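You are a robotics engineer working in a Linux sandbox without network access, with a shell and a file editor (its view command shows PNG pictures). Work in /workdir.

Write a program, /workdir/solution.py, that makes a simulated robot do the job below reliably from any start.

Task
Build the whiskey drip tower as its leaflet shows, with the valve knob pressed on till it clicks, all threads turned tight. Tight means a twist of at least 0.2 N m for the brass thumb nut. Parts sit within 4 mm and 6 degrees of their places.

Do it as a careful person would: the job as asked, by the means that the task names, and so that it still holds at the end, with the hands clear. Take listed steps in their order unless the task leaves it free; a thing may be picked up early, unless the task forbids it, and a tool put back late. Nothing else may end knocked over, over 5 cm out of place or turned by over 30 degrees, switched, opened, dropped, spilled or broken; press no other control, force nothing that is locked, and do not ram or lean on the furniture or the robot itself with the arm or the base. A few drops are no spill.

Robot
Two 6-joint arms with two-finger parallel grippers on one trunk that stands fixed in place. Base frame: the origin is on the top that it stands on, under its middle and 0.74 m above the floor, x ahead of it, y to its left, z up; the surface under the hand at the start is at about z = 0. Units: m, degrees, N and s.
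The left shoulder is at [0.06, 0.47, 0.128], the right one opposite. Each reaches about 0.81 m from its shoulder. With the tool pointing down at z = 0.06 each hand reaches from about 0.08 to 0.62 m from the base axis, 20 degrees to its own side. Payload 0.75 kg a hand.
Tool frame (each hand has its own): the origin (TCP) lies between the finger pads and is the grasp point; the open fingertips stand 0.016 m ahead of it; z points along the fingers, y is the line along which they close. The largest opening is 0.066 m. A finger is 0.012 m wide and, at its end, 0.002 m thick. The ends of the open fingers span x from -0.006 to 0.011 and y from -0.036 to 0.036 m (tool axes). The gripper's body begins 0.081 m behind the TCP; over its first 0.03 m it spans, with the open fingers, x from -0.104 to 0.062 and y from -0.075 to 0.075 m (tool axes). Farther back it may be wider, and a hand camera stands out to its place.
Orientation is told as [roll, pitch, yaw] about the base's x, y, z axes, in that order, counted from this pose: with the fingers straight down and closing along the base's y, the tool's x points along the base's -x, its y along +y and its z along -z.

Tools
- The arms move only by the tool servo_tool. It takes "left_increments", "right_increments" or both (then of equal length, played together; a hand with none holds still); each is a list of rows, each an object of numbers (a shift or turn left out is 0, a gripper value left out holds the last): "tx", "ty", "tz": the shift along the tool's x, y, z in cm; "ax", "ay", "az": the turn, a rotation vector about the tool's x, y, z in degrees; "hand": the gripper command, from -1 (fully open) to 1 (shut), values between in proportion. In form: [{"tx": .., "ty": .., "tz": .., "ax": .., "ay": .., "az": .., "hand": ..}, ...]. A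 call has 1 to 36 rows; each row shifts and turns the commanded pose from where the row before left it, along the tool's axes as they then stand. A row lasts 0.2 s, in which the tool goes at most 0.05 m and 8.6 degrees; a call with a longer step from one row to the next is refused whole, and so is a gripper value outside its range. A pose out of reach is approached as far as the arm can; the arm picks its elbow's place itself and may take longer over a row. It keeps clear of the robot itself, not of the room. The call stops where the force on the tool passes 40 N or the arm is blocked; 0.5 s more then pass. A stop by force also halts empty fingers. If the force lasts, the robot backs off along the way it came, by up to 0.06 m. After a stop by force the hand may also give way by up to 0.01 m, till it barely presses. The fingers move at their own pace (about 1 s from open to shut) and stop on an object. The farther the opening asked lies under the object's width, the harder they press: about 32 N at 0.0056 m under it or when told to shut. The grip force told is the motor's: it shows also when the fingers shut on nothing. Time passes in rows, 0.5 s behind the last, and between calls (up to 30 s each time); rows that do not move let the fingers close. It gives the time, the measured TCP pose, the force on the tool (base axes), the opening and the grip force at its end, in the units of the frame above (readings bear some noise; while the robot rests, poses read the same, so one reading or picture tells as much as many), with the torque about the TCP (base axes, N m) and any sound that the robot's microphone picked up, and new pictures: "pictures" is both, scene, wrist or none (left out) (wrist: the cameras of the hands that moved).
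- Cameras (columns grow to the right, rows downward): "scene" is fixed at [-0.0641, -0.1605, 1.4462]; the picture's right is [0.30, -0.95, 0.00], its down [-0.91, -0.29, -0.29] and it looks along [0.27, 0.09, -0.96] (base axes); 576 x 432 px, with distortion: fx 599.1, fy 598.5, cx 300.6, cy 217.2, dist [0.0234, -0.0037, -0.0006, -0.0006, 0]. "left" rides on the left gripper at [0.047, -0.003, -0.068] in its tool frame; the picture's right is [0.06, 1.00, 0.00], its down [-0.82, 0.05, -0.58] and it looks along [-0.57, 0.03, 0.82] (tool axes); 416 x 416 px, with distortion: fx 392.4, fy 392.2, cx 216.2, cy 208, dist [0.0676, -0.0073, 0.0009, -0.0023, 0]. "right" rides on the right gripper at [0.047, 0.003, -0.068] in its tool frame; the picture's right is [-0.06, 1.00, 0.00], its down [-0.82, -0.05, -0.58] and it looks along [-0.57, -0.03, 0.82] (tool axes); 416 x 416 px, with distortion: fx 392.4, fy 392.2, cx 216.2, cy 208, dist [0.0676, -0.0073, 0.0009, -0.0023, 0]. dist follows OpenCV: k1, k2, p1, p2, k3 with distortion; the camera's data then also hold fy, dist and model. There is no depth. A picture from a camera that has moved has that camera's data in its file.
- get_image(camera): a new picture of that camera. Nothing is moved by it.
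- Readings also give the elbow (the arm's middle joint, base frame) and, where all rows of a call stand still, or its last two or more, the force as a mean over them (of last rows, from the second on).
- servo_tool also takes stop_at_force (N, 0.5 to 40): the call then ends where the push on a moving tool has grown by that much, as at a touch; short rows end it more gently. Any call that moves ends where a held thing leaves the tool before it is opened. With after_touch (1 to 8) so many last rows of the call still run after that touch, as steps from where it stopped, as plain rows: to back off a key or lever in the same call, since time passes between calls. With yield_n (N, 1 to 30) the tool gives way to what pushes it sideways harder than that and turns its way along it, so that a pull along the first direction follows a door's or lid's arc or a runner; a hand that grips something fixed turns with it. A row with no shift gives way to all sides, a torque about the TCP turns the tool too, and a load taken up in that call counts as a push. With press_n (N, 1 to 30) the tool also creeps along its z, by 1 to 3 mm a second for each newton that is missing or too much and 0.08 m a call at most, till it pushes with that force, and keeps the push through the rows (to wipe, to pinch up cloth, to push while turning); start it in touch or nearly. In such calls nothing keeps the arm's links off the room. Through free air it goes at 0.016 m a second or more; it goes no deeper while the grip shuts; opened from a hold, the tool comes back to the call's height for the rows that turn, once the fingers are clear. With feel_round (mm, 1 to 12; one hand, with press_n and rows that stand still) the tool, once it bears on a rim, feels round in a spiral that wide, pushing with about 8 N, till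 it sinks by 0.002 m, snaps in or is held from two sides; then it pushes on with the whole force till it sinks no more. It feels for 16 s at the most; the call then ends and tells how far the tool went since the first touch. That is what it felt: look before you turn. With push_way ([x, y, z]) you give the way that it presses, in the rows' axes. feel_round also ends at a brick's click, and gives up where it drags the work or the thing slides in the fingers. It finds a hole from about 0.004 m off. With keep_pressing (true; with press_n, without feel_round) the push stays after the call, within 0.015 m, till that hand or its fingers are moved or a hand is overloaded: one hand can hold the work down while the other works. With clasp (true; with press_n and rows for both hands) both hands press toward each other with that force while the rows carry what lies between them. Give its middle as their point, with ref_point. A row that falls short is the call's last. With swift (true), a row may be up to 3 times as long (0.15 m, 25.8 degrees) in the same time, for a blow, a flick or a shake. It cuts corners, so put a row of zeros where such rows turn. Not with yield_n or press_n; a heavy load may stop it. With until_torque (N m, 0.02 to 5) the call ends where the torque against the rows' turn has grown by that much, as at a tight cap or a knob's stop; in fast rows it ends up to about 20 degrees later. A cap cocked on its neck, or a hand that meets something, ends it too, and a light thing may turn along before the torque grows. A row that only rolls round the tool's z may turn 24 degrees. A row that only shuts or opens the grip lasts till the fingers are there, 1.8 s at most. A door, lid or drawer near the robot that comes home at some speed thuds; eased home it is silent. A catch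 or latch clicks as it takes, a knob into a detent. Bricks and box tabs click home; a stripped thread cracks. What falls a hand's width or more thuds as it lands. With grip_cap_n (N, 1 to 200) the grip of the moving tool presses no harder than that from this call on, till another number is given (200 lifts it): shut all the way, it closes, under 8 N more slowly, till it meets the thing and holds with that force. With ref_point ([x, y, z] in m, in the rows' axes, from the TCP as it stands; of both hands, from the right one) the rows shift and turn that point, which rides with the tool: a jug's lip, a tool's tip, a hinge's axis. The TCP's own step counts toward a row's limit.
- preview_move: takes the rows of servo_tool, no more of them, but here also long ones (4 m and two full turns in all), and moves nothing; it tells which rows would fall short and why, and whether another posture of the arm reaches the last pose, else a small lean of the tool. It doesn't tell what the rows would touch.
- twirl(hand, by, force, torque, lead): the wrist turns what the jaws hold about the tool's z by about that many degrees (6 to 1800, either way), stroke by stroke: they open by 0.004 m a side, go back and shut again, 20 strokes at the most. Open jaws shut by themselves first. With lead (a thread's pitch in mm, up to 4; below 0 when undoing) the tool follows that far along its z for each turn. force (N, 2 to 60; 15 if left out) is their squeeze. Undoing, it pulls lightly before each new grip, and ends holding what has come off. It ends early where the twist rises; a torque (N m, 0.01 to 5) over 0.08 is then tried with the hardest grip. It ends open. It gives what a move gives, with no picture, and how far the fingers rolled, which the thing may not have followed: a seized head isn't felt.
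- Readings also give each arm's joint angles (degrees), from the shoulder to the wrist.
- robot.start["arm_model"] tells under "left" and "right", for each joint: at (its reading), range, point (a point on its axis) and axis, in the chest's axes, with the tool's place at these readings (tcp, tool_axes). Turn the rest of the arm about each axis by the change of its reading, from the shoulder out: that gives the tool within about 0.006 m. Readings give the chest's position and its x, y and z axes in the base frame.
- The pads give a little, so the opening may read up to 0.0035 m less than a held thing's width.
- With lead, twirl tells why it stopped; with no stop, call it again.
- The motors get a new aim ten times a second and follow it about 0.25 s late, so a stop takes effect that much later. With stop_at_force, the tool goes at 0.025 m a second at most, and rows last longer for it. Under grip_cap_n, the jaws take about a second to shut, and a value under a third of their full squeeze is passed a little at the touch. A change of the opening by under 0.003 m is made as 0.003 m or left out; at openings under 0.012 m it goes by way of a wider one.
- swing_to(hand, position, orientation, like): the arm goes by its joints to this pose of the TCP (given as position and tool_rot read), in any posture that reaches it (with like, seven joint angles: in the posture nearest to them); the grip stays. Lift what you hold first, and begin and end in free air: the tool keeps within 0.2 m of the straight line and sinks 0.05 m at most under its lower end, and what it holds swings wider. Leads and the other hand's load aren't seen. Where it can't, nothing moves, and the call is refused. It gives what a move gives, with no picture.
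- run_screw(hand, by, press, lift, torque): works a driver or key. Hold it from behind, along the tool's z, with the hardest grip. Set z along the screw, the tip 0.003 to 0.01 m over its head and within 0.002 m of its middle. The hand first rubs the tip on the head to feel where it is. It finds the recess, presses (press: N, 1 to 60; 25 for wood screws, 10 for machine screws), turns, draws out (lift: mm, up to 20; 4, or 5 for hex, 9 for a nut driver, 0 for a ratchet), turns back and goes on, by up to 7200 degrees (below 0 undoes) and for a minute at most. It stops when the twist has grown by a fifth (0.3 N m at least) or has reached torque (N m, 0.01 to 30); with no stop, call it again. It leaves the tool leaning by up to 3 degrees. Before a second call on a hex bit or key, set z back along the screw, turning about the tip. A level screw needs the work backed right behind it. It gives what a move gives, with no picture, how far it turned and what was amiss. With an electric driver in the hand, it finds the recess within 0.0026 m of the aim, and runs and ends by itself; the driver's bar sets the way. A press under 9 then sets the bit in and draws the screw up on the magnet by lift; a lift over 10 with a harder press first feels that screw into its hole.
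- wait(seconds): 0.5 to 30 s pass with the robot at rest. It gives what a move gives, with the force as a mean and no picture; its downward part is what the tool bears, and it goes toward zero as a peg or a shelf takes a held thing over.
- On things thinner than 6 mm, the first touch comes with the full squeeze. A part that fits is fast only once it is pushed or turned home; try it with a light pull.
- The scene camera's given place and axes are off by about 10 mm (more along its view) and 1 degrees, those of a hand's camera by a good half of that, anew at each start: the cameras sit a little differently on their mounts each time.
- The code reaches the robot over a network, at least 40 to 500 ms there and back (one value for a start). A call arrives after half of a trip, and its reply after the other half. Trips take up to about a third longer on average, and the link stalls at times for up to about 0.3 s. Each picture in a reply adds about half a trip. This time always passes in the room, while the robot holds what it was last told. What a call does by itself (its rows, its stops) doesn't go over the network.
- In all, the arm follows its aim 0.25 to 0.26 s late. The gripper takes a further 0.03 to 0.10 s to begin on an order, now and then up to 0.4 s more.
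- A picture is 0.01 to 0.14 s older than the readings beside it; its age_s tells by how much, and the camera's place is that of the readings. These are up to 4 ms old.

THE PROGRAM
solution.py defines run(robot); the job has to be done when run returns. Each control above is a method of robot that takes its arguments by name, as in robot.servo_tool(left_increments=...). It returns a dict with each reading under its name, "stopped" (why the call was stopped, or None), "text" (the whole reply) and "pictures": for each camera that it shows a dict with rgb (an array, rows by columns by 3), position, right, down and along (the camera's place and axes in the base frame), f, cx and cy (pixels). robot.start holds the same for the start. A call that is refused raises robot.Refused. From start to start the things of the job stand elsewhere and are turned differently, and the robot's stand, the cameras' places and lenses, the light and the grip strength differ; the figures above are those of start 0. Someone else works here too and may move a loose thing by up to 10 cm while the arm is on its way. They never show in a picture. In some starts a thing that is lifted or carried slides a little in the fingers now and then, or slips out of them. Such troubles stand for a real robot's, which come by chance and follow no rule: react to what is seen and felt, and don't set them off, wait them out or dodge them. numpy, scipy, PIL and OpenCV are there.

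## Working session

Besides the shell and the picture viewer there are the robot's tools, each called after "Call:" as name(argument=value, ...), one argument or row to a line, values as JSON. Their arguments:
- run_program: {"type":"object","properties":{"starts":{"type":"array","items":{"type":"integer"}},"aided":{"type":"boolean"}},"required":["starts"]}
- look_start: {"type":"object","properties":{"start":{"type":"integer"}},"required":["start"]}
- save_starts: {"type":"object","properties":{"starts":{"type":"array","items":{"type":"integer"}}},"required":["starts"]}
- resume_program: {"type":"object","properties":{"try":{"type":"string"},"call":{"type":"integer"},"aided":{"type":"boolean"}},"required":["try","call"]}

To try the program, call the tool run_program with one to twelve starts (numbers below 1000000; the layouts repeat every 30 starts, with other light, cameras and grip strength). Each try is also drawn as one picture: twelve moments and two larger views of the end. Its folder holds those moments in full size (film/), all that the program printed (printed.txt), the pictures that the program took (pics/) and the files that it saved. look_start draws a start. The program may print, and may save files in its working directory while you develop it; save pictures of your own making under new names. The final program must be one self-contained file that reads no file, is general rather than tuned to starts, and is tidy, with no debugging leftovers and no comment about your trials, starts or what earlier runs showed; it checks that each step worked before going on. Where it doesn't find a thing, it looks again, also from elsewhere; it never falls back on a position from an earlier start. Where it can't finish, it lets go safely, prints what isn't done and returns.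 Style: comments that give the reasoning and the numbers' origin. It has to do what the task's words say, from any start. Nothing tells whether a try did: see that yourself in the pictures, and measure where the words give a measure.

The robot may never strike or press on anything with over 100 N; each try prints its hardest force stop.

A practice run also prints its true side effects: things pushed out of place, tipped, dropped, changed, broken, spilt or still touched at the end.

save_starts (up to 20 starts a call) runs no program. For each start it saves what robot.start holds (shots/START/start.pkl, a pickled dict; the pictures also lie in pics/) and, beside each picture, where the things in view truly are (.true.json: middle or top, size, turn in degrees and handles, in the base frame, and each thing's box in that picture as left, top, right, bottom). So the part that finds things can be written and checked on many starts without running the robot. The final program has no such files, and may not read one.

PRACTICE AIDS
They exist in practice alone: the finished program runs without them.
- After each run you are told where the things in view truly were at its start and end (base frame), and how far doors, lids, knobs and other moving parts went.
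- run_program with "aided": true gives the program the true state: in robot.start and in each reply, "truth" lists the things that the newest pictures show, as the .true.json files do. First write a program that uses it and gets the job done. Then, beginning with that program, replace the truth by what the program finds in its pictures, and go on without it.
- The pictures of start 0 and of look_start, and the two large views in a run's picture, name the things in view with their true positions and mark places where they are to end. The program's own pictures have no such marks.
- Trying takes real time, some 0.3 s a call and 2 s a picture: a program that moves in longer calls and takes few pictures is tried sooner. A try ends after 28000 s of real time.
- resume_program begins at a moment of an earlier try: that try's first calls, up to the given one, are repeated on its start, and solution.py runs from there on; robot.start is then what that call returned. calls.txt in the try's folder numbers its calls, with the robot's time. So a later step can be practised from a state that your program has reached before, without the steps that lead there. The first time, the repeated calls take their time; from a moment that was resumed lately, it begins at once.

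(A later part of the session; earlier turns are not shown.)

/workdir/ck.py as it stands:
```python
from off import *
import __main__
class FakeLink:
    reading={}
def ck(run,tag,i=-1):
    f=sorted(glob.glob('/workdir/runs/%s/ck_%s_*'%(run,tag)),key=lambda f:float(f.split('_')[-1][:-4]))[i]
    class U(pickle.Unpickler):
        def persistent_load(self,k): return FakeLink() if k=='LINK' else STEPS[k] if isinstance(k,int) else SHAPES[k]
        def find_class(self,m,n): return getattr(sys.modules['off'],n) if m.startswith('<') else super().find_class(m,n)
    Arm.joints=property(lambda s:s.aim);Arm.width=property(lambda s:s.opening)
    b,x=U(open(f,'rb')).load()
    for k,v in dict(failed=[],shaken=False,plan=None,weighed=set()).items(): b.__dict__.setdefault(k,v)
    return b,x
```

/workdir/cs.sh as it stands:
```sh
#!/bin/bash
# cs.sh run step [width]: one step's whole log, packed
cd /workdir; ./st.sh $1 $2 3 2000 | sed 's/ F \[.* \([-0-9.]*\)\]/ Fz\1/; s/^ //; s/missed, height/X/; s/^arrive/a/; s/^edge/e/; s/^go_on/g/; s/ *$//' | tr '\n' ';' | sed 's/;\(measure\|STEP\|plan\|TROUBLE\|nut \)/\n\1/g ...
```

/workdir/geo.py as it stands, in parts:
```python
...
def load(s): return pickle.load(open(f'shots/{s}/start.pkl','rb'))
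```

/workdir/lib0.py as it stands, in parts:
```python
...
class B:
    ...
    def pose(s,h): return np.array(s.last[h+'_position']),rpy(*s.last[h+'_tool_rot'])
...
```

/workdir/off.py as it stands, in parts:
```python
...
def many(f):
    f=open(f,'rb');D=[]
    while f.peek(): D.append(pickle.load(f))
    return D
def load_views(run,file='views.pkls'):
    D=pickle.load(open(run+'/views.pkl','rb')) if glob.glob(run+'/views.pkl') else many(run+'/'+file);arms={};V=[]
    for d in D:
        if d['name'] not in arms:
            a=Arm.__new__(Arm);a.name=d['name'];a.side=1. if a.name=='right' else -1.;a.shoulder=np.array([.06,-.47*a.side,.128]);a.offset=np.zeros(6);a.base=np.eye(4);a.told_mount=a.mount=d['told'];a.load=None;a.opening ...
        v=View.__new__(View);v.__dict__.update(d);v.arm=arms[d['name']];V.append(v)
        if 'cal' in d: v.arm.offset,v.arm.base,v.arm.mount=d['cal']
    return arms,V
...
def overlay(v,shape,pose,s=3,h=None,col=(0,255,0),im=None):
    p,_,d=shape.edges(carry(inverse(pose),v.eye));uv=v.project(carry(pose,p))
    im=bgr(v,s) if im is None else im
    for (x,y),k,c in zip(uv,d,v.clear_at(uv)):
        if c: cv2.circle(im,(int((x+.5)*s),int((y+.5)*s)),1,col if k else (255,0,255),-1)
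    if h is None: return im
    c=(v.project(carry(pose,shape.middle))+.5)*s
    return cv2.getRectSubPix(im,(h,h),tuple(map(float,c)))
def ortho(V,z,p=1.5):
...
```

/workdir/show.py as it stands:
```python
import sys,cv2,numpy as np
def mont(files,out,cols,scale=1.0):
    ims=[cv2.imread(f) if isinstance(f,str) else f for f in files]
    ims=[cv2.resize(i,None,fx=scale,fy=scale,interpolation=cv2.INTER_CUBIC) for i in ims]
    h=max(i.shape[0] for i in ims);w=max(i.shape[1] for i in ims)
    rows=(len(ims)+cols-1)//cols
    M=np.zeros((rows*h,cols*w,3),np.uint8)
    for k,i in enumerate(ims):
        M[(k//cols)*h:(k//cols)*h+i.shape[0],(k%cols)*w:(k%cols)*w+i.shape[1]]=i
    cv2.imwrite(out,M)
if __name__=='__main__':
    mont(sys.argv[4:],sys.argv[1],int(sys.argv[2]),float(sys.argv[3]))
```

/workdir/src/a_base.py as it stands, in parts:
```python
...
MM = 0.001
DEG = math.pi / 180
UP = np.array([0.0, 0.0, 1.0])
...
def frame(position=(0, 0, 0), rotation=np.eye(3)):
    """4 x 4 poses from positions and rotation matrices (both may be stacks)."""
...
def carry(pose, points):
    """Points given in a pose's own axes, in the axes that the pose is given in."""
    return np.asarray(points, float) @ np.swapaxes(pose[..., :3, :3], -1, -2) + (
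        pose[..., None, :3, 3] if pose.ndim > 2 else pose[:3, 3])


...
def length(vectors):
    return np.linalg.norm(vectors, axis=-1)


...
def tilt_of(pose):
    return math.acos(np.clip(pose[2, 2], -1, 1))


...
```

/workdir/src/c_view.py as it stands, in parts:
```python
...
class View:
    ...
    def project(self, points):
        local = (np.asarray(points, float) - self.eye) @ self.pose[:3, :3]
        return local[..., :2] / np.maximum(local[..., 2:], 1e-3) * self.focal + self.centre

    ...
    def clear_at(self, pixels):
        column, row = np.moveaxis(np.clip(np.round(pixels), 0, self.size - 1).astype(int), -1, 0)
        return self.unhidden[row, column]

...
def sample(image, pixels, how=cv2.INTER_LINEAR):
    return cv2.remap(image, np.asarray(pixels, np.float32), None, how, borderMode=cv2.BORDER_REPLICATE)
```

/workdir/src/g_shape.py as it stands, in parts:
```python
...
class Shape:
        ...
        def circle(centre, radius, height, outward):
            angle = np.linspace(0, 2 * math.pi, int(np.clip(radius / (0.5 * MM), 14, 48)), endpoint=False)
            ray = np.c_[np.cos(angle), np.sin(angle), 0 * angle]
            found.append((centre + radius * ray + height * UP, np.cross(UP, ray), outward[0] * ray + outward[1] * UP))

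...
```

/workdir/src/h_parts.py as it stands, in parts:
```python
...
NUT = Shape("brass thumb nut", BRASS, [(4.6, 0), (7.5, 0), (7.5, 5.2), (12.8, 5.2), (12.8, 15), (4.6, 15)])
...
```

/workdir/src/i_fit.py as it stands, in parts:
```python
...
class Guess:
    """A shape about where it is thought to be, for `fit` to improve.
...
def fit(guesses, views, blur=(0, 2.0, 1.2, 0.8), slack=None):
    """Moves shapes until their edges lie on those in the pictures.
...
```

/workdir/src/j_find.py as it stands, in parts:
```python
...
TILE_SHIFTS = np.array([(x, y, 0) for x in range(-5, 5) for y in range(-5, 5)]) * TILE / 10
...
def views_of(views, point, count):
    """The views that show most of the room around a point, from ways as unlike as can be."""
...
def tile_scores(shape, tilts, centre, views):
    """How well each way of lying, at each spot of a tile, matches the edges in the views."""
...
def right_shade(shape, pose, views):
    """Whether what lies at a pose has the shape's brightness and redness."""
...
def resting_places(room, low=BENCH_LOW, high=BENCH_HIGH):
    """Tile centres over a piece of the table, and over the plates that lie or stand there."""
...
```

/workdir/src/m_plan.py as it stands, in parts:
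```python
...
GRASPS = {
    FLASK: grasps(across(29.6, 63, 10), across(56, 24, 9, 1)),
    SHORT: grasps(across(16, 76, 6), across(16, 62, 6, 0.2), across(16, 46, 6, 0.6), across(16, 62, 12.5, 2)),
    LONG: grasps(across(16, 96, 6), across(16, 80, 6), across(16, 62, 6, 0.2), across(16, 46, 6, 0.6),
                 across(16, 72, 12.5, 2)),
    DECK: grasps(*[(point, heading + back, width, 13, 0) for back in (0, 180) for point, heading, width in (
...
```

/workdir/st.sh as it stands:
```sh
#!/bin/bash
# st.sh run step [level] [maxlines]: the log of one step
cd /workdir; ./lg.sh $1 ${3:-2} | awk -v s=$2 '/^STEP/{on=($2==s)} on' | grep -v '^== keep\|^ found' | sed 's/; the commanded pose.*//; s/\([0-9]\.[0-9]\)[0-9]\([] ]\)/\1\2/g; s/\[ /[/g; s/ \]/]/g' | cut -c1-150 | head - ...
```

View /workdir/runs/046_start124/film.png

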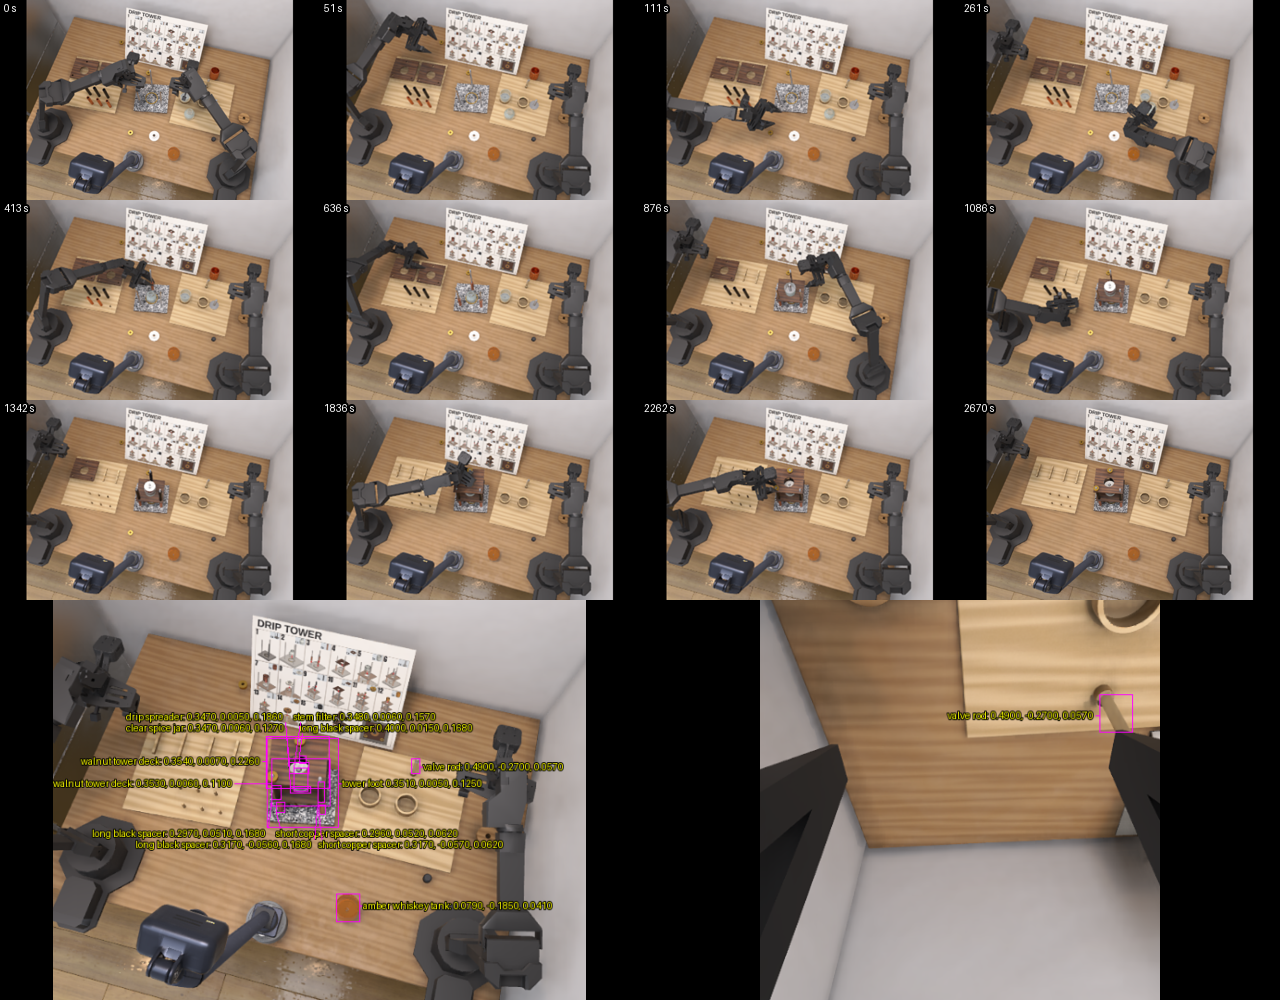

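```bash
cd /workdir && grep 'found' runs/046_start124/log.txt | tail -5; for d in runs/046_*; do echo $d $(grep found $d/log.txt | awk '{print $NF}' | sort | head -4); done; cat > t42.py <<'EOF'
from ck import *
r='046_start124'
b,_=ck(r,'trouble',-1)
arms,V=load_views('runs/'+r)
im=ortho(V,7,1.2)
for p in resting_places(b.room): cv2.circle(im,(int((700-p[1]/MM)/1.2),int((850-p[0]/MM)/1.2)),1,(0,255,0),-1)
cv2.imwrite('v/a.png',im[:450,:700])
EOF
python3 t42.py; ./cs.sh 046_start118 13 300 | head -14
```

```text
   found valve rod in its holder [ 486.21 -268.74    7.05] tilt 0 score 0.56
   found catch flask [ 300.71 -211.9     8.71] tilt 0 score 0.55
   found brass thumb nut [343.62 403.43  18.48] tilt 81 score 0.51
   found brass thumb nut [389.29 435.55  21.47] tilt 92 score 0.45
   found brass thumb nut [382.98 455.9   12.04] tilt 97 score 0.50
runs/046_start114 0.51 0.52 0.55 0.57
runs/046_start115 0.49 0.54 0.57 0.57
runs/046_start116 0.51 0.56 0.57 0.57
runs/046_start117 0.51 0.54 0.55 0.55
runs/046_start118 0.51 0.51 0.55 0.57
runs/046_start119 0.49 0.59 0.59 0.59
runs/046_start123 0.49 0.53 0.55 0.58
runs/046_start124 0.45 0.50 0.51 0.55
runs/046_start134 0.51 0.57 0.57 0.57
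runs/046_start135 0.51 0.53 0.56 0.57
runs/046_start136 0.43 0.51 0.56 0.57
runs/046_start142 0.53 0.54 0.54 0.59
STEP 13 brass thumb nut t=1754
plan nut left lean -44 w 25.6 cost 0.5 fall 0 from [214.9 293.0 -0.4];refit [0.0 0.3 0.1] z -0.2 tilt 0.6 score 0.7 0.7 #80;refit [-0.3 -0.1 0.6] z 0.4 tilt 0.6 score 0.8 0.7 #81;a [-0.0 -0.7 1.1];a [0.7 -0.0 0.7];a [-0.5 -0.0 -0.3];g [0.3 -0.8 0.6] Fz1.6;gripped 24.8 32.7 [0.2 0.3 -1.1];!! t=1788 s
TROUBLE the left arm was stopped: stopped in row 5 (left hand): the held thing left the tool
STEP 13 brass thumb nut t=1788;tower [0.0 -0.2 0.] yaw 0.0 1237
plan nut left lean 38 w 25.6 cost 0.6 fall 0 from [130.4 166.8 -0.7];refit [-0.2 -0.2 0.4] z -0.2 tilt 0.7 score 0.8 0.8 #82;refit [0.2 0.0 -0.0] z -0.3 tilt 1.5 score 0.7 0.6 #83;a [-0.4 -3.8 3.3];a [0.5 -0.5 0.1];a [-0.4 0.0 0.7];g [0.1 0.1 0.0] Fz0.7;gripped 24.5 33.2 [0.1 0.2 -0.3];in hand [-0.1
measure: load-entry [-0.0 -0.8 11.7] tilt [0.4 -0.0] seat moved [0.1 0.2 0.1] scores 0.7 0.5 [-15, 80, 160] #85;a [0.0 -0.5 -0.0];g [0.2 -0.3 -1.] Fz1.9;press [0.0 -0.3 -6.4] Fz5.2;lowered to -0.4;inspect [-0.2 -0.1 -0.8] tilt 0.1 score 0.7 #86;strokes left -38 span 120
nut [0.3 -0.0 -0.0] z 236.8 gap 6.5 0.7 0.6 #87;a [1.0 4.4 7.3];a [-0.2 1.0 0.1];a [0.7 -0.1 0.3];a [0.6 0.2 0.1];g [-0.1 -0.3 0.0] Fz2.6;free [-0.2 0.1 -0.0] twist 0.02;free [-0.2 -0.4 -0.7] twist 0.04;free [-0.4 -1.4 0.6] twist 0.01;free [-0.6 -0.8 0.4] twist 0.06;free [-0.8 1.2 0.9] twist 0.09;ba
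nut [-0.4 0.1 0.5] z 237.3 gap 7.1 0.6 0.4 #88;swing [0.6 0.8 0.1] w 24.5 twist 0.1 [-4.2 3.3 -0.1];back [0.2 0.6 -0.3]
nut [-0.1 -0.0 -0.3] z 237.0 gap 6.5 0.7 0.5 #89;swing [0.1 0.5 -0.8] w 24.5 twist 0.1 [-5.5 5.1 -2.8];back [0.2 0.6 0.8]
nut [0.0 -0.2 -0.1] z 236.8 gap 6.0 0.7 0.5 #90;swing [-0.0 -0.0 0.5] w 24.5 twist 0.1 [-4.5 7.5 -1.];back [-0.4 -0.3 -0.1]
nut [-0.4 -0.0 -0.3] z 236.4 gap 5.6 0.7 0.5 #91;swing [-0.1 0.4 -0.0] w 24.5 twist 0.1 [-4.4 6.9 -0.2];back [-0.0 1.0 0.0]
nut [0.2 0.0 -0.5] z 235.9 gap 5.3 0.7 0.5 #92;swing [-0.2 -0.1 -0.1] w 24.5 twist 0.1 [-4.7 5.5 -1.1];back [-0.1 -0.4 -0.4]
nut [-0.1 -0.1 -0.5] z 235.3 gap 4.5 0.7 0.4 #93;swing [-0.5 -0.4 -0.3] w 24.5 twist 0.1 [-4.8 7.6 0.];back [1.1 0.6 0.1]
nut [0.0 0.1 -0.2] z 235.1 gap 4.4 0.7 0.5 #94;swing [-0.2 0.1 -0.1] w 24.5 twist 0.1 [-4.4 6.3 -0.7];back [-0.3 0.4 0.1]
```

View /workdir/v/a.png

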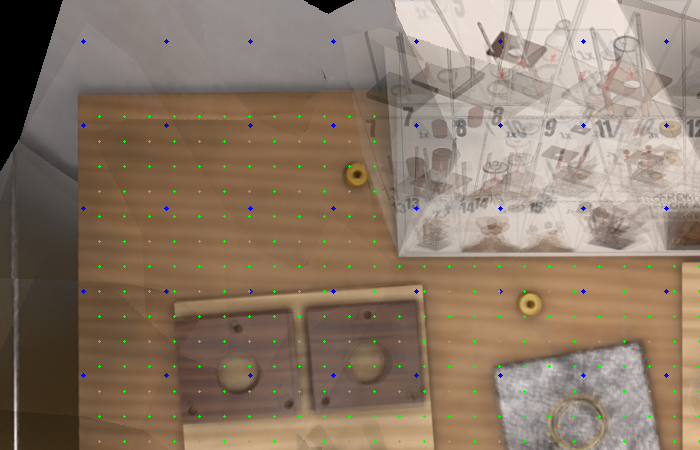

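```bash
cd /workdir && cat src/i_fit.py | sed -n 1,115p; cat > t43.py <<'EOF'
from ck import *
r='046_start124'
b,_=ck(r,'trouble',-1)
arms,V=load_views('runs/'+r)
P=resting_places(b.room);c=np.array([.641,.272,0.0075]);ims=[]
for t in P[length((P-c)[:,:2])<0.03]:
    near=views_of(V,t+0.025*UP,5);s=tile_scores(NUT,(0,13),t,near);rest,shift=np.unravel_index(s.argmax(),s.shape)
    print(t,len(near),s.max(),t+TILE_SHIFTS[shift],right_shade(NUT,frame(c*(1,1,0)),near))
vs=views_of(V,c,6)
g=fit([Guess(NUT,frame(c*(1,1,0)),4*MM,8*DEG)],vs,(3,1.5,.8))[0];print(g.score,g.pose[:3,3]/MM,tilt_of(g.pose)/DEG)
for v in vs:
    px=v.project(carry(g.pose,NUT.middle+.7*(NUT.skin-NUT.middle)));col=sample(v.soft,px[None])[0]-v.wood;print(np.median(col.mean(1)),np.median(col[:,0]-col[:,2]),v.wood)
cv2.imwrite('v/a.png',np.hstack([overlay(v,NUT,g.pose,4,200) for v in vs]))
EOF
python3 t43.py; grep -n "wood" src/c_view.py
```

```text
# ---------------------------------------------------------------- fitting shapes to pictures

class Guess:
    """A shape about where it is thought to be, for `fit` to improve.

    It may be off by `shift` along `axes` and by `twist` about them (one number or three each). `hiding` are
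    solids that may stand before it, and `focus` (a point and a radius) picks out the piece that matters.
    """

    def __init__(self, shape, pose, shift, twist, axes=np.eye(3), hiding=(), focus=None):
        self.shape, self.pose, self.hiding, self.focus = shape, pose, hiding, focus
        self.pivot = shape.middle if focus is None else carry(inverse(pose), focus[0])
        self.firmness = linalg.block_diag(*(axes / np.square(size) @ axes.T for size in (shift, twist)))
        self.score = 0.0    # from 0 to 1, how much of its edges was found

    def profiles(self, view, reach):
        """For each edge point in a view: the contrast across it out to `reach` pixels, how it moves with the pose,
        and its weight."""
        points, ways, direct = self.shape.edges(carry(inverse(self.pose), view.eye))
        points, ways = carry(self.pose, points), ways @ self.pose[:3, :3].T
        pixels = view.project(points)
        keep = view.shows(points)
        if self.focus:
            keep &= length(points - self.focus[0]) < self.focus[1]
        if self.hiding and keep.any():
            sight = np.arange(2, 130, 4)[:, None, None] * MM * unit(view.eye - points[keep])
            keep[keep] = (distances(points[keep] + sight, self.hiding) > 0).all(0)
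        points, ways, direct, pixels = points[keep], ways[keep], direct[keep], pixels[keep]
        if len(points) < 6:
            return None
        along = unit(view.project(points + MM * ways) - pixels)
        across = along[:, ::-1] * (1, -1)
        slope = ((view.project(points + 1e-4 * np.eye(3)[:, None]) - pixels) * across).sum(-1).T / 1e-4
        slope = np.c_[slope, np.cross(points - carry(self.pose, self.pivot), slope)]
        grid = pixels[:, None] + across[:, None] * np.arange(-reach - 0.5, reach + 1, 0.5)[:, None]
        strip = sum(sample(view.soft, grid + step * along[:, None]) for step in (-1.5, 0, 1.5)) / 3
        return length(strip[:, 2:] - strip[:, :-2]), slope, np.where(direct, 1.0, 0.4)


def best_shifts(contrast, slope, weight, firmness, firsts):
    """Tries whole grids of shifts, three numbers at a time, so that a fit does not settle on the nearest wrong edge."""
    peaks = np.where(contrast >= ndimage.maximum_filter1d(contrast, 5, axis=1), contrast, 0) ** 2
    merit = np.log(0.08 + ndimage.gaussian_filter1d(peaks / (peaks + 4 * EDGE_FLOOR ** 2), 2.4, axis=1)).astype(np.float32)
    merit[:, [0, -1]] = merit.mean(1, keepdims=True)
    grid = np.array(list(itertools.product(np.linspace(-2.4, 2.4, 11), repeat=3)))
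    grid = grid[length(grid) < 2.7]
    step = np.zeros(len(firmness))
    for first in firsts:
        own = slice(first, first + 3)
        tries = grid @ np.linalg.cholesky(np.linalg.inv(firmness[own, own])).T
        rows = np.flatnonzero(slope[:, own].any(1))
        step[own] = 0
        if len(rows) and abs(tries).max() > 0.5 * MM:
            columns = np.round(2 * (slope[rows] @ step + tries @ slope[rows, own].T)).astype(int) + merit.shape[1] // 2
            gain = merit[rows, np.clip(columns, 0, merit.shape[1] - 1)] @ weight[rows]
            step[own] = tries[np.argmax(gain - length(grid) ** 2)]
    return step


def fit(guesses, views, blur=(0, 2.0, 1.2, 0.8), slack=None):
    """Moves shapes until their edges lie on those in the pictures.

    The edges are blurred by each of `blur` in turn (pixels; 0 stands for a search over the whole range).
    `slack` tells for each view how far its camera may be off; what all shapes in a view are off by is then
    put down to the camera, so that their places relative to each other come out right.
    """
    views = [copy.copy(view.prepared()) for view in views]
    slack = np.full(len(views), 1e-5) if slack is None else np.maximum(slack, 1e-5)
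    firmness = linalg.block_diag(*(guess.firmness for guess in guesses), np.diag(np.repeat(slack, 3) ** -2.0))
    moved, first_view = np.zeros(len(firmness)), 6 * len(guesses)
    for width in blur:
        reach = int(2.5 * width + 2) if width else 24
        found = []
        for (i, guess), (j, view) in itertools.product(enumerate(guesses), enumerate(views)):
            profiles = guess.profiles(view, reach)
            if profiles:
                contrast, own, weight = profiles
                slope = np.zeros((len(own), len(moved)))
                slope[:, 6 * i:6 * i + 6] = own
                slope[:, first_view + 3 * j:first_view + 3 * j + 3] = -own[:, :3]
                found.append((contrast, slope, weight, np.full(len(own), i)))
        if not found:
            return guesses
        contrast, slope, weight, owner = (np.concatenate(column) for column in zip(*found))
        offsets = np.arange(-reach, reach + 0.1, 0.5)
        # Each point shares one vote among the edges near it; a flat strip casts next to none.
        votes = contrast ** 2 / ((contrast ** 2).sum(1, keepdims=True) + 2 * EDGE_FLOOR ** 2 * reach ** 0.5)
        step = np.zeros(len(moved))
        if not width:
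            step = best_shifts(contrast, slope, weight, firmness,
                               [*range(first_view, len(moved), 3), *range(0, first_view, 6)] * 2)
        for _ in range(6 if width else 0):
            miss = offsets - (slope @ step)[:, None]
            share = votes * np.exp(-0.5 * (miss / width) ** 2)
            trust = weight / (share.sum(1) + 0.1) / (4 * width ** 2)
            step += 1.5 * np.linalg.solve((slope.T * (trust * share.sum(1))) @ slope + firmness,
                                          slope.T @ (trust * (share * miss).sum(1)) - firmness @ (moved + step))
        moved += step
        for guess, own in zip(guesses, step[:first_view].reshape(-1, 6)):
            pivot = carry(guess.pose, guess.pivot)
            guess.pose = frame(pivot) @ nudge(own) @ frame(-pivot) @ guess.pose
        for view, shift in zip(views, step[first_view:].reshape(-1, 3)):
            view.pose = frame(shift) @ view.pose
    on_edge = np.where(abs(offsets - (slope @ step)[:, None]) <= 1, contrast, 0).max(1)
    sharp = weight * np.clip(on_edge / EDGE_FLOOR - 0.5, 0, 1) * (on_edge / (contrast.max(1) + 1e-6)) ** 2
    for i, guess in enumerate(guesses):
        guess.score = float(sharp[owner == i].sum() / (weight[owner == i].sum() + 10))
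    fit.views = views #D
    return guesses
[0.62 0.28 0.  ] 5 0.3456763285024155 [0.63 0.27 0.  ] True
[0.65 0.25 0.  ] 5 0.08178947368421052 [0.65 0.25 0.  ] True
[0.65 0.28 0.  ] 5 0.2900952380952381 [0.63 0.27 0.  ] True
0.5413308977357192 [639.12 272.46  -0.48] 8.579934738579738
0.121189594 0.4197607 [5.02 4.78 4.52]
-0.040554047 0.4071746 [4.99 4.76 4.5 ]
0.40514618 -0.42478442 [5.27 5.03 4.74]
-0.08405955 0.40397954 [5.12 4.88 4.6 ]
-0.2996708 0.44141698 [5.2  4.99 4.72]
0.49476376 -0.44888186 [5.14 4.91 4.6 ]
16:EDGE_FLOOR = 0.05   # change of log colour over a pixel; grain and wood texture stay about at this
58:    def wood(self):
```

View /workdir/v/a.png

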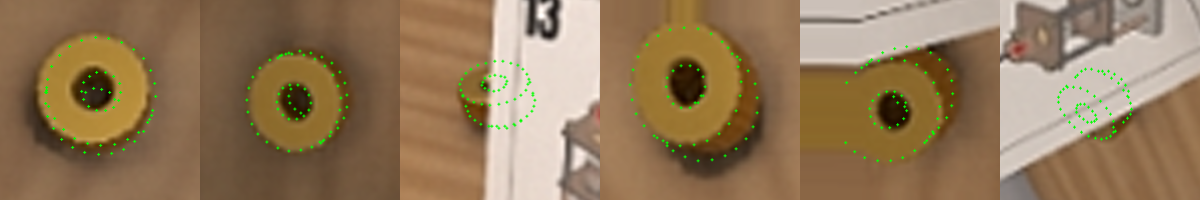

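```bash
cd /workdir && for r in 117 118 115; do echo "### $r"; grep -nE 'found (brass|black valve)|^STEP 1[3-59]|plan (nut|knob)|TROUBLE|MOVED' runs/046_start$r/log.txt | cut -c1-130 | awk '!/no grasp/ || n++<1' | awk '{k=$1 $2; sub(/^[0-9]*:/,"",k)} /STEP/{if(k==l)next; l=k} 1'; done; ./cs.sh 046_start117 15 300 | head -5;  ./cs.sh 046_start119 15 300 | head -5; cat fake2.py t32.py flt.py
```

```text
### 117
4:   found black valve knob [ 611.37 -377.82    0.78] tilt 7 score 0.70
10:   found brass thumb nut [344.8  489.19   0.06] tilt 8 score 0.65
11:   found brass thumb nut [137.97  80.4   -0.47] tilt 2 score 0.64
23:   found brass thumb nut [240.28 390.32   0.65] tilt 6 score 0.51
475:  TROUBLE the long black spacer does not go on
545:STEP 13 brass thumb nut t=1852
547:  plan nut left lean -44 w 25.6 cost 0.5 fall 0 from [138.2   80.61  -0.48] 
810:STEP 14 brass thumb nut t=2432
812:  plan nut left lean -38 w 25.6 cost 0.5 fall 0 from [344.8  489.19   0.06] 
1005:STEP 15 brass thumb nut t=2911
1007:  plan nut left lean -38 w 25.6 cost 2.4 fall 0 from [240.28 390.32   0.65] 
1010:  MOVED
1011:  TROUBLE no grasp suits the brass thumb nut
### 118
3:   found black valve knob [ 345.73 -128.02    8.51] tilt 5 score 0.71
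8:   found brass thumb nut [314.42 422.06   6.69] tilt 2 score 0.68
12:   found brass thumb nut [214.7  292.68  -0.4 ] tilt 4 score 0.66
15:   found brass thumb nut [130.44 167.18  -0.73] tilt 3 score 0.63
30:  MOVED
31:  TROUBLE no free way for the right arm
386:  TROUBLE the spice basket is not on its seat
541:  TROUBLE the left arm was stopped: stopped in row 4 (left hand): the held thing left the tool; the commanded pose is now the 
577:STEP 13 brass thumb nut t=1754
578:  plan nut left lean -44 w 25.6 cost 0.5 fall 0 from [214.95 293.08  -0.41] 
589:  TROUBLE the left arm was stopped: stopped in row 5 (left hand): the held thing left the tool; the commanded pose is now the 
592:   found brass thumb nut [278.97  33.25  27.56] tilt 67 score 0.60
594:  plan nut left lean 38 w 25.6 cost 0.6 fall 0 from [130.47 166.84  -0.74] 
795:STEP 14 brass thumb nut t=2271
797:  plan nut left lean -44 w 25.6 cost 0.9 fall 0 from [314.54 421.87   6.68] 
955:STEP 15 brass thumb nut t=2690
957:  TROUBLE no grasp suits the brass thumb nut
### 115
3:   found brass thumb nut [126.01 173.33  -0.28] tilt 3 score 0.72
5:   found brass thumb nut [135.    54.97  -0.48] tilt 1 score 0.69
11:   found brass thumb nut [142.95 233.97  -0.71] tilt 2 score 0.67
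21:   found black valve knob [ 487.93 -103.52    2.41] tilt 2 score 0.57
504:STEP 13 brass thumb nut t=1453
505:  plan nut left lean -44 w 25.6 cost 0.5 fall 0 from [125.96 172.89  -0.29] 
822:STEP 14 brass thumb nut t=2046
824:  plan nut left lean -44 w 25.6 cost 0.5 fall 0 from [135.04  55.05  -0.48] 
1009:STEP 15 brass thumb nut t=2440
1011:  plan nut left lean -44 w 25.6 cost 0.6 fall 0 from [143.18 234.12  -0.72] 
1262:STEP 19 black valve knob t=3080
1263:  plan knob right lean -38 w 22.0 cost 2.3 fall 0 from [ 487.9  -103.17    2.4 ] 
1266:  MOVED
1267:  TROUBLE no grasp suits the black valve knob
STEP 15 brass thumb nut t=2911;tower [2.2 -0.5 0.] yaw 0.1 1658
plan nut left lean -38 w 25.6 cost 2.4 fall 0 from [240.2 390.3 0.6];refit [-2.3 2.6 7.6] z 8.3 tilt 93.7 score 0.5 0.4 #139;MOVED
TROUBLE no grasp suits the brass thumb nut
STEP 15 brass thumb nut t=2938;tower [-0.3 0.1 0.] yaw -0.0 1879
TROUBLE no grasp suits the brass thumb nut
STEP 15 brass thumb nut t=2518;tower [0.6 -1.0 0.] yaw -0.0 1870
plan nut left lean 50 w 25.6 cost 1.0 fall 0 from [77.9 321.0 1.4];refit [3.1 -0.6 -1.6] z -0.2 tilt 1.8 score 0.7 0.7 #124
TROUBLE the grasp chosen does not suit the brass thumb nut as it lies
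STEP 15 brass thumb nut t=2539;tower [-0.2 0.0 0.] yaw -0.0 1954
plan nut left lean -44 w 25.6 cost 0.7 fall 0 from [81.3 320.3 -0.1];refit [0.1 -0.1 -0.0] z -0.2 tilt 0.7 score 0.8 0.7 #125;refit [-0.1 -0.1 0.0] z -0.2 tilt 0.3 score 0.7 0.6 #126;a [2.4 -2.6 1.2];a [1.1 -0.9 0.1];a [0.8 -0.0 0.9];g [0.4 0.5 -0.0] Fz2.3;gripped 24.8 33.0 [-0.7 -0.5 -0.5];in hand 
from fake import *
exec(open('src/p_job.py').read())
for s in map(int,sys.argv[1:]):
    arms,room,foot,of=layout(s);b=Builder.__new__(Builder);b.arms,b.room,b.foot=arms,room,foot;foot.fitted=True;b.failed=[];b.weighed=set();o='';t=time.time()
    v=of(VALVE)[0].pose[:3,3];room.parts.append(Part(TRAY,frame((v[0]-.103,v[1],0))));D=of(DECK)
    if len(D)==2: room.parts.append(Part(TRAY,frame((D[0].pose[:3,3]+D[1].pose[:3,3])/2*(1,1,0),D[0].pose[:3,:3])@frame((0,-.057,0))))
    room.fixed[1]=block(np.eye(4),(v[0]+.25,-1,-1),(2,1,2))
    for st in STEPS:
        o+=' %s:'%st.shape.name.split()[-1][:4]
        for _ in range(5):
            try: p=b.make_room(st) or b.choose(st)
            except NoWay: o+='XX';p=Plan(0,[x for x in of(st.shape) if not x.fitted][0]);break
            o+=('' if p.part.shape is st.shape else '['+p.part.shape.name.split()[-1]+']')+'%s%d%s(%.0f)'%(p.arm.name[0],p.grasp.lean,'/F%d'%(p.place.fall*1000) if p.place.fall else '',p.cost)
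            if p.place.final: break
            p.part.pose=p.place.pose;o+='>'
        p.part.pose=b.seat_of(st);p.part.fitted=True
    print(s,o,'%.0fs'%(time.time()-t),flush=True)
from ck import *
import sys
for s in sys.argv[1:]:
    b,_=ck('040_start'+s,'done',0);o='';t=time.time()
    for a in b.arms: a.aim=a.joints_for(frame((0.33, -0.41 * a.side, 0.33), leaning(math.pi, -10 * DEG)))
    for st in STEPS:
        o+=' %s:'%st.shape.name.split()[-1][:4]
        loose=[x for x in b.room.parts if x.shape is st.shape and not x.fitted]
        if not loose: o+='none';continue
        for _ in range(5):
            try: p=b.make_room(st) or b.choose(st)
            except NoWay: o+='XX%s'%(loose[0].pose[:3,3]/MM).round();p=Plan(0,loose[0]);break
            o+=('' if p.part.shape is st.shape else '['+p.part.shape.name.split()[-1]+']')+'%s%d%s(%.0f)'%(p.arm.name[0],p.grasp.lean,'/F%d'%(p.place.fall*1000) if p.place.fall else '',p.cost)
            if p.place.final: break
            p.part.pose=p.place.pose;o+='>'
        p.part.pose=b.seat_of(st);p.part.fitted=True
    print(s,o,'%.0fs'%(time.time()-t),flush=True)
import sys,re
for l in sys.stdin:
    w=l.split()
    print(w[0],*[x for x in w[1:] if 'XX' in x or '/F' in x or '>' in x or x.startswith('bask') or max(map(int,re.findall(r'\((\d+)\)',x)),default=9)>3])
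```

View /workdir/runs/046_start118/film.png

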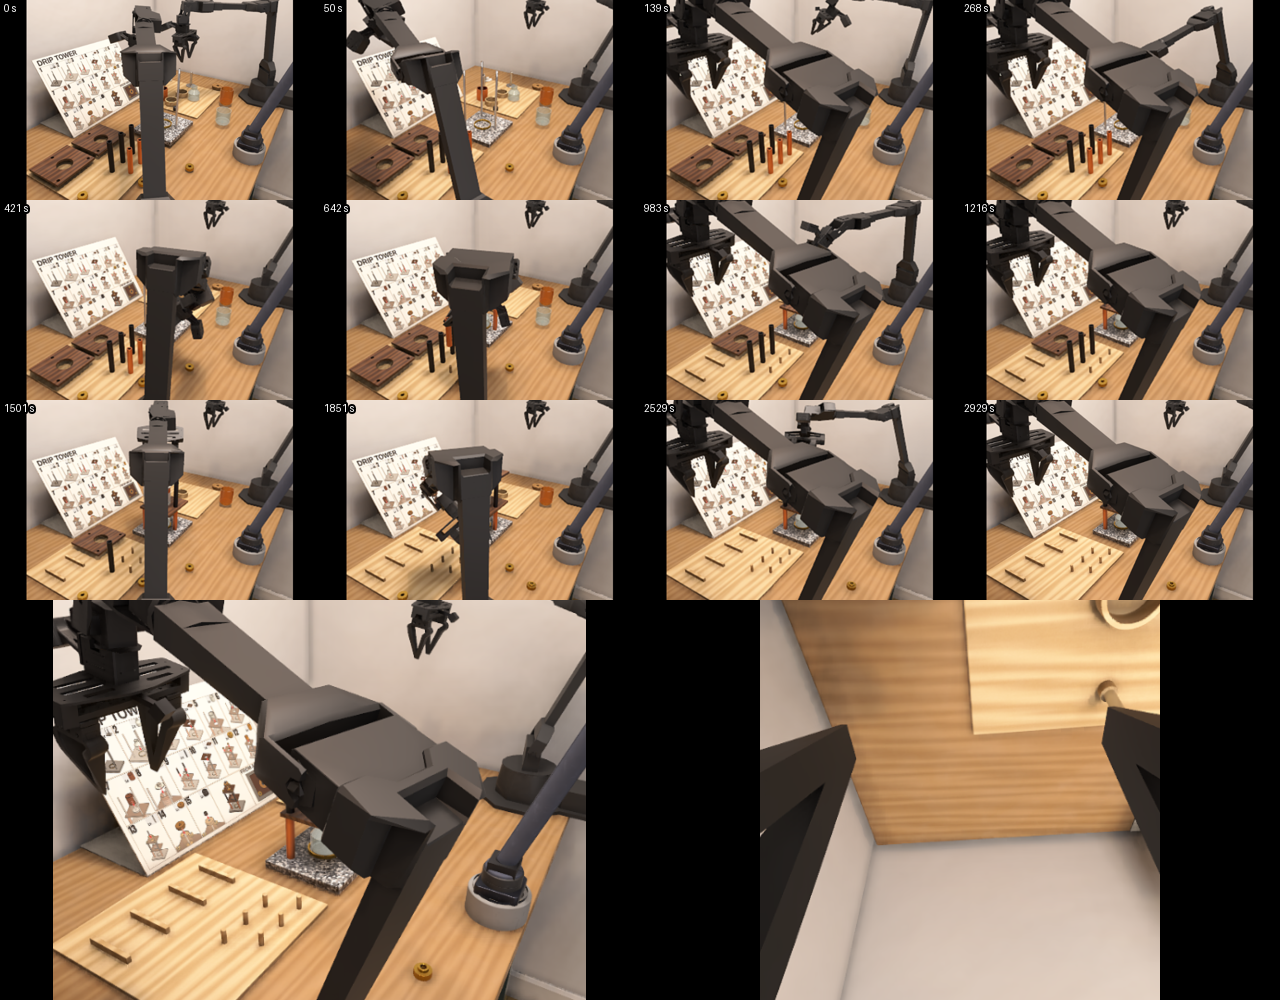

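```bash
cd /workdir && sed -n 14,117p src/c_view.py; cat > t44.py <<'EOF'
from ck import *
import os
S={}
for r in sorted(glob.glob('runs/04[016]_*')):
    r=r[5:]
    try: b,_=ck(r,'done',0);arms,V=load_views('runs/'+r)
    except Exception as e: print(r,e);continue
    for p in b.room.parts:
        if p.shape not in GRASPS or not p.shape.round: continue
        C=[]
        for v in views_of(V,p.middle,5):
            px=v.project(carry(p.pose,p.shape.middle+.7*(p.shape.skin-p.shape.middle)));px=px[v.clear_at(px)]
            if len(px): C.append(sample(v.soft,px[None])[0]-v.wood)
        S.setdefault(p.shape.name,[]).append((r,p.middle,C))
pickle.dump(S,open('cols.pkl','wb'))
for n,L in S.items():
    M=np.array([np.median(np.vstack(C)@np.array([[1/3,1,-.5],[1/3,0,1],[1/3,-1,-.5]]),0) for _,_,C in L]);print('%-22s'%n,*[np.percentile(M[:,k],[0,3,50,97,100]) for k in range(3)])
EOF
python3 t44.py
```

```text
EDGE_FLOOR = 0.05   # change of log colour over a pixel; grain and wood texture stay about at this
MAP_RIM = 40        # empty pixels around an edge map, so that a shifted outline never runs off it


class View:
    """A picture of a hand's camera with the lens's distortion taken out, and where it was taken."""

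    def __init__(self, picture, arm, joints):
        self.focal = np.array([picture["f"], picture.get("fy", picture["f"])])
        self.centre = np.array([picture["cx"], picture["cy"]])
        lens = np.array([[self.focal[0], 0, self.centre[0]], [0, self.focal[1], self.centre[1]], [0, 0, 1]])
        self.size = np.array(picture["rgb"].shape[1::-1])
        maps = cv2.initUndistortRectifyMap(lens, np.array(picture.get("dist", np.zeros(5)), float), None,
                                           lens, tuple(self.size), cv2.CV_32FC1)
        self.rgb = cv2.remap(np.asarray(picture["rgb"], np.uint8), *maps, cv2.INTER_CUBIC,
                             borderMode=cv2.BORDER_REPLICATE)
        self.arm, self.joints, self.opening = arm, joints, arm.width
        self.place()

    def place(self):
        self.tool = self.arm.tool_at(self.joints)
        self.pose = self.tool @ self.arm.mount

    @property
    def eye(self):
        return self.pose[:3, 3]

    def project(self, points):
        local = (np.asarray(points, float) - self.eye) @ self.pose[:3, :3]
        return local[..., :2] / np.maximum(local[..., 2:], 1e-3) * self.focal + self.centre

    def bearings(self, pixels):
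        """Directions through pixels, in the camera's axes."""
        flat = (np.asarray(pixels, float) - self.centre) / self.focal
        return np.concatenate([flat, np.ones(flat.shape[:-1] + (1,))], -1)

    def soft(self):
        """Log colours, in which an edge is as strong in shade as in light."""
        return cv2.GaussianBlur(np.log(self.rgb.astype(np.float32) + 20), (0, 0), 0.7)

    def wood(self):
        """The colour of the table, which fills the redder part of any picture."""
        colours = self.soft[::6, ::6].reshape(-1, 3)
        redness = colours[:, 0] - colours[:, 2]
        return np.median(colours[redness > np.percentile(redness, 90) - 0.2], 0)

    def unhidden(self):
        """Where the hand's own fingers are not in the picture."""
        mask = np.ones(self.size[::-1], np.uint8)
        mask[:4] = mask[-4:] = mask[:, :4] = mask[:, -4:] = 0
        for side in (1, -1):
            corners = (FINGER_CORNERS + (0, self.opening / 2, 0)) * (1, side, 1)
            pixels = self.project(carry(self.pose @ inverse(self.arm.mount), corners))
            outline = cv2.convexHull(np.round(np.clip(pixels, -4000, 4000)).astype(np.int32))
            cv2.polylines(cv2.fillConvexPoly(mask, outline, 0), [outline], True, 0, 15)
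        return mask > 0

    def edge_maps(self):
        """Half-size maps, one for each of eight directions, of how well a line that way lies on an edge.

        Edges across the direction count against it, so that speckle and print come out near nothing.
        """
        slopes = np.stack([cv2.Sobel(self.soft, cv2.CV_32F, i, 1 - i, scale=1 / 8) for i in (1, 0)])
        dx, dy = np.take_along_axis(slopes, np.square(slopes).sum(0).argmax(-1)[None, ..., None], -1)[..., 0]
        thin = cv2.Canny((dx * 1e4).astype(np.int16), (dy * 1e4).astype(np.int16), 100, 100, L2gradient=True) > 0
        size = np.hypot(dx, dy)
        strength = np.clip(size / (0.6 * EDGE_FLOOR) - 0.4, 0, 1) * (thin & self.unhidden) / (size ** 2 + 1e-9)
        cosine, sine = (cv2.GaussianBlur(5 * strength * part, (0, 0), 2)[::2, ::2]
                        for part in (dy * dy - dx * dx, -2 * dx * dy))
        angle = np.arange(8)[:, None, None] * math.pi / 4
        maps = np.clip(cosine * np.cos(angle) + sine * np.sin(angle), -0.5, 1)
        return np.pad((100 * maps).astype(np.int8), ((0, 0), (MAP_RIM, MAP_RIM), (MAP_RIM, MAP_RIM)))

    def prepared(self):
        """Works out what copies of this view can share."""
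        return self if self.soft.size and self.unhidden.size else None

    def clear_at(self, pixels):
        column, row = np.moveaxis(np.clip(np.round(pixels), 0, self.size - 1).astype(int), -1, 0)
        return self.unhidden[row, column]

    def shows(self, points):
        """Which points are in the picture. The camera lies between the pads, so they hide nothing else that does."""
        pixels = self.project(points)
        framed = ((pixels > 4) & (pixels < self.size - 5)).all(-1) & ((points - self.eye) @ self.pose[:3, 2] > 0.03)
        gripped = abs((points - self.tool[:3, 3]) @ self.tool[:3, 1]) < self.opening / 2 + 1.5 * MM
        return framed & (self.clear_at(pixels) | gripped)

    def from_above(self, centre, height, half, pitch):
        """The level plane at `height` as seen from straight above: columns along x, rows along y."""
        line = np.arange(-half, half, pitch)
        x, y = np.meshgrid(centre[0] + line, centre[1] + line)
        pixels = self.project(np.stack([x, y, np.full_like(x, height)], -1))
        return sample(self.rgb, pixels, cv2.INTER_CUBIC), self.clear_at(pixels)


def sample(image, pixels, how=cv2.INTER_LINEAR):
    return cv2.remap(image, np.asarray(pixels, np.float32), None, how, borderMode=cv2.BORDER_REPLICATE)
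040_start60 [Errno 2] No such file or directory: 'runs/040_start60/views.pkls'
040_start69 [Errno 2] No such file or directory: 'runs/040_start69/views.pkls'Traceback (most recent call last):
  File "/workdir/t44.py", line 17, in <module>
    M=np.array([np.median(np.vstack(C)@np.array([[1/3,1,-.5],[1/3,0,1],[1/3,-1,-.5]]),0) for _,_,C in L]);print('%-22s'%n,*[np.percentile(M[:,k],[0,3,50,97,100]) for k in range(3)])
                          ~~~~~~~~~^^^
    return _nx.concatenate(arrs, 0, dtype=dtype, casting=casting)
           ~~~~~~~~~~~~~~~^^^^^^^^^^^^^^^^^^^^^^^^^^^^^^^^^^^^^^^
ValueError: need at least one array to concatenate
```

```bash
cd /workdir && cat > t45.py <<'EOF'
import pickle,numpy as np
np.set_printoptions(precision=2,suppress=True,linewidth=220)
S=pickle.load(open('cols.pkl','rb'));A=np.array([[1/3,1,-.5],[1/3,0,1],[1/3,-1,-.5]])
for n,L in S.items():
    L=[l for l in L if l[2]]
    M=np.array([np.median(np.vstack(C)@A,0) for _,_,C in L]);print('%-20s'%n,*[np.percentile(M[:,k],[0,3,50,97,100]) for k in range(3)])
    if 'nut' in n:
        for i in np.argsort(M[:,2])[:6]: print('     ',L[i][0],L[i][1]*1e3,M[i])
EOF
python3 t45.py
```

```text
black valve knob     [-1.12 -0.82 -0.68 -0.56 -0.56] [-0.48 -0.47 -0.44 -0.39 -0.27] [-0.06 -0.06 -0.05 -0.04 -0.04]
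long black spacer    [-1.18 -1.14 -0.89  0.19  0.27] [-0.33 -0.16 -0.09 -0.04 -0.03] [-0.04 -0.02 -0.    0.02  0.03]
short copper spacer  [-0.54 -0.52 -0.42  0.17  0.22] [-0.07 -0.06  0.47  0.64  0.67] [-0.06 -0.06 -0.05  0.02  0.03]
stem filter          [-0.26 -0.15 -0.05  0.11  0.19] [-0.41 -0.41 -0.28 -0.01  0.08] [-0.04 -0.04 -0.03  0.01  0.02]
brass thumb nut      [-0.51 -0.42 -0.07  0.4   0.46] [-0.29 -0.17  0.38  0.5   0.57] [-0.03  0.    0.17  0.2   0.2 ]
      046_start124 [351.01 403.93  19.65] [-0.33 -0.07 -0.03]
      040_start68 [129.59 318.66   8.13] [ 0.02 -0.01 -0.01]
      040_start67 [332.63 516.77   7.27] [-0.09  0.01 -0.  ]
      040_start67 [552.68 255.09   6.47] [0.03 0.02 0.01]
      040_start67 [303.74 339.26  14.71] [ 0.16 -0.06  0.01]
      040_start68 [357.82 235.66  15.13] [ 0.28 -0.11  0.02]
drip spreader        [-0.02  0.24  0.43  0.54  0.54] [-0.51 -0.5  -0.43 -0.37  0.01] [-0.04 -0.04 -0.03 -0.01 -0.  ]
spice basket         [-0.74 -0.74 -0.57 -0.02  0.02] [-0.02 -0.02  0.61  0.75  0.78] [-0.13 -0.13 -0.08  0.01  0.01]
tank lid             [-0.33 -0.25 -0.04  0.06  0.06] [0.01 0.02 0.08 0.16 0.16] [-0.01 -0.01  0.    0.02  0.02]
catch flask          [0.03 0.03 0.1  0.28 0.3 ] [-0.45 -0.43 -0.39 -0.05 -0.03] [-0.01 -0.01  0.    0.02  0.04]
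clear spice jar      [-0.04 -0.04  0.09  0.19  0.21] [-0.46 -0.44 -0.4   0.    0.  ] [-0.02 -0.01 -0.    0.    0.01]
valve rod            [-0.17 -0.15 -0.08 -0.04 -0.03] [-0.21 -0.18 -0.11 -0.03 -0.02] [-0.02 -0.01 -0.    0.02  0.03]
amber whiskey tank   [-0.64 -0.63 -0.41 -0.3  -0.28] [0.41 0.43 0.6  0.72 0.74] [-0.04 -0.03 -0.    0.02  0.02]
```

```bash
cd /workdir && cat > t45.py <<'EOF'
import pickle,numpy as np
np.set_printoptions(precision=2,suppress=True,linewidth=220)
S=pickle.load(open('cols.pkl','rb'));A=np.array([[1/3,1,-.5],[1/3,0,1],[1/3,-1,-.5]])
for n,L in S.items():
    L=[l for l in L if l[2] and l[0][:3]!='040']
    M=np.array([np.median(np.vstack(C)@A,0) for _,_,C in L]);print('%-20s'%n,*[np.percentile(M[:,k],[0,3,50,97,100]) for k in range(3)])
    if 'nut' in n:
        for i in np.argsort(M[:,2])[:8]: print('     ',L[i][0],L[i][1]*1e3,M[i],np.array([np.median(c@A,0)[2] for c in L[i][2]]))
EOF
python3 t45.py; python3 - <<'EOF'
import sys; sys.path.insert(0,'/workdir')
from off import *
for f in sorted(glob.glob('runs/04[016]*/later.pkl')):
    try: D=many(f)
    except Exception as e: print(f,e);continue
    D=[d for x in D for d in (x if isinstance(x,list) else [x])]
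    c=collections.Counter(d['tag'] for d in D)
    if c: print(f[5:17],[(k.replace('search ','').split()[-2:],n) for k,n in c.items() if k][:7])
EOF
```

```text
black valve knob     [-0.79 -0.77 -0.68 -0.56 -0.56] [-0.47 -0.46 -0.44 -0.41 -0.4 ] [-0.06 -0.05 -0.05 -0.04 -0.04]
long black spacer    [-1.18 -1.15 -0.91 -0.66 -0.56] [-0.16 -0.16 -0.1  -0.06 -0.06] [-0.03 -0.02 -0.    0.01  0.01]
short copper spacer  [-0.54 -0.52 -0.44 -0.31 -0.29] [0.32 0.35 0.48 0.63 0.67] [-0.06 -0.06 -0.05 -0.04 -0.04]
stem filter          [-0.26 -0.18 -0.05  0.11  0.11] [-0.41 -0.41 -0.32 -0.22 -0.21] [-0.04 -0.04 -0.03 -0.02 -0.02]
brass thumb nut      [-0.51 -0.43 -0.07  0.42  0.46] [-0.29 -0.15  0.39  0.5   0.57] [-0.03  0.03  0.18  0.2   0.2 ]
      046_start124 [351.01 403.93  19.65] [-0.33 -0.07 -0.03] [-0.06 -0.01 -0.03 -0.02 -0.05]
      041_start101 [195.55 339.18  11.52] [ 0.33 -0.29  0.02] [ 0.01  0.17  0.14  0.02 -0.01]
      041_start102 [514.44 311.17  12.67] [ 0.07 -0.03  0.03] [0.03 0.03 0.03 0.   0.01]
      041_start106 [211.39 326.62   6.32] [ 0.1  -0.02  0.03] [-0.06  0.19 -0.03  0.16 -0.  ]
      041_start105 [ 43.53 327.32  11.04] [ 0.46 -0.19  0.08] [0.01 0.14]
      046_start118 [214.95 293.08   7.09] [-0.03 -0.04  0.08] [-0.03  0.08  0.19  0.17 -0.03]
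      046_start115 [143.18 234.12   6.78] [ 0.39 -0.09  0.11] [ 0.12  0.08  0.17 -0.03  0.19]
      046_start119 [ 79.71 320.96   8.71] [0.28 0.03 0.12] [-0.02  0.16  0.18 -0.01  0.24]
drip spreader        [0.27 0.3  0.43 0.53 0.54] [-0.51 -0.5  -0.43 -0.41 -0.41] [-0.04 -0.04 -0.03 -0.02 -0.02]
spice basket         [-0.74 -0.71 -0.59 -0.48 -0.47] [0.51 0.53 0.61 0.76 0.78] [-0.13 -0.13 -0.09 -0.06 -0.05]
tank lid             [-0.24 -0.24 -0.04  0.06  0.06] [0.01 0.02 0.08 0.14 0.15] [-0.01 -0.01  0.    0.02  0.02]
catch flask          [0.03 0.03 0.1  0.17 0.19] [-0.45 -0.43 -0.39 -0.37 -0.37] [-0.01 -0.01  0.    0.01  0.01]
clear spice jar      [-0.04 -0.02  0.1   0.16  0.17] [-0.44 -0.44 -0.41 -0.38 -0.38] [-0.02 -0.02 -0.01  0.    0.  ]
valve rod            [-0.17 -0.15 -0.08 -0.04 -0.03] [-0.17 -0.17 -0.12 -0.05 -0.04] [-0.02 -0.02 -0.    0.01  0.01]
amber whiskey tank   [-0.64 -0.63 -0.43 -0.3  -0.28] [0.41 0.42 0.6  0.72 0.74] [-0.04 -0.03 -0.    0.02  0.02]
041_start112 [(['spreader', '1154'], 5), (['spreader', '1228'], 5), (['spreader', '1298'], 5), (['spreader', '1373'], 5), (['nut', '1865'], 5)]
046_start114 [(['nut', '1531'], 5)]
046_start118 [(['flask', '286'], 5), (['deck', '1657'], 5), (['nut', '1827'], 10)]
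046_start123 [(['nut', '2492'], 10)]
046_start124 [(['nut', '2411'], 5), (['nut', '2459'], 5)]
046_start134 [(['flask', '278'], 5), (['spacer', '1234'], 5)]
046_start136 [(['nut', '2479'], 5), (['nut', '2575'], 5), (['lid', '3178'], 5)]
046_start142 [(['flask', '293'], 5)]
```

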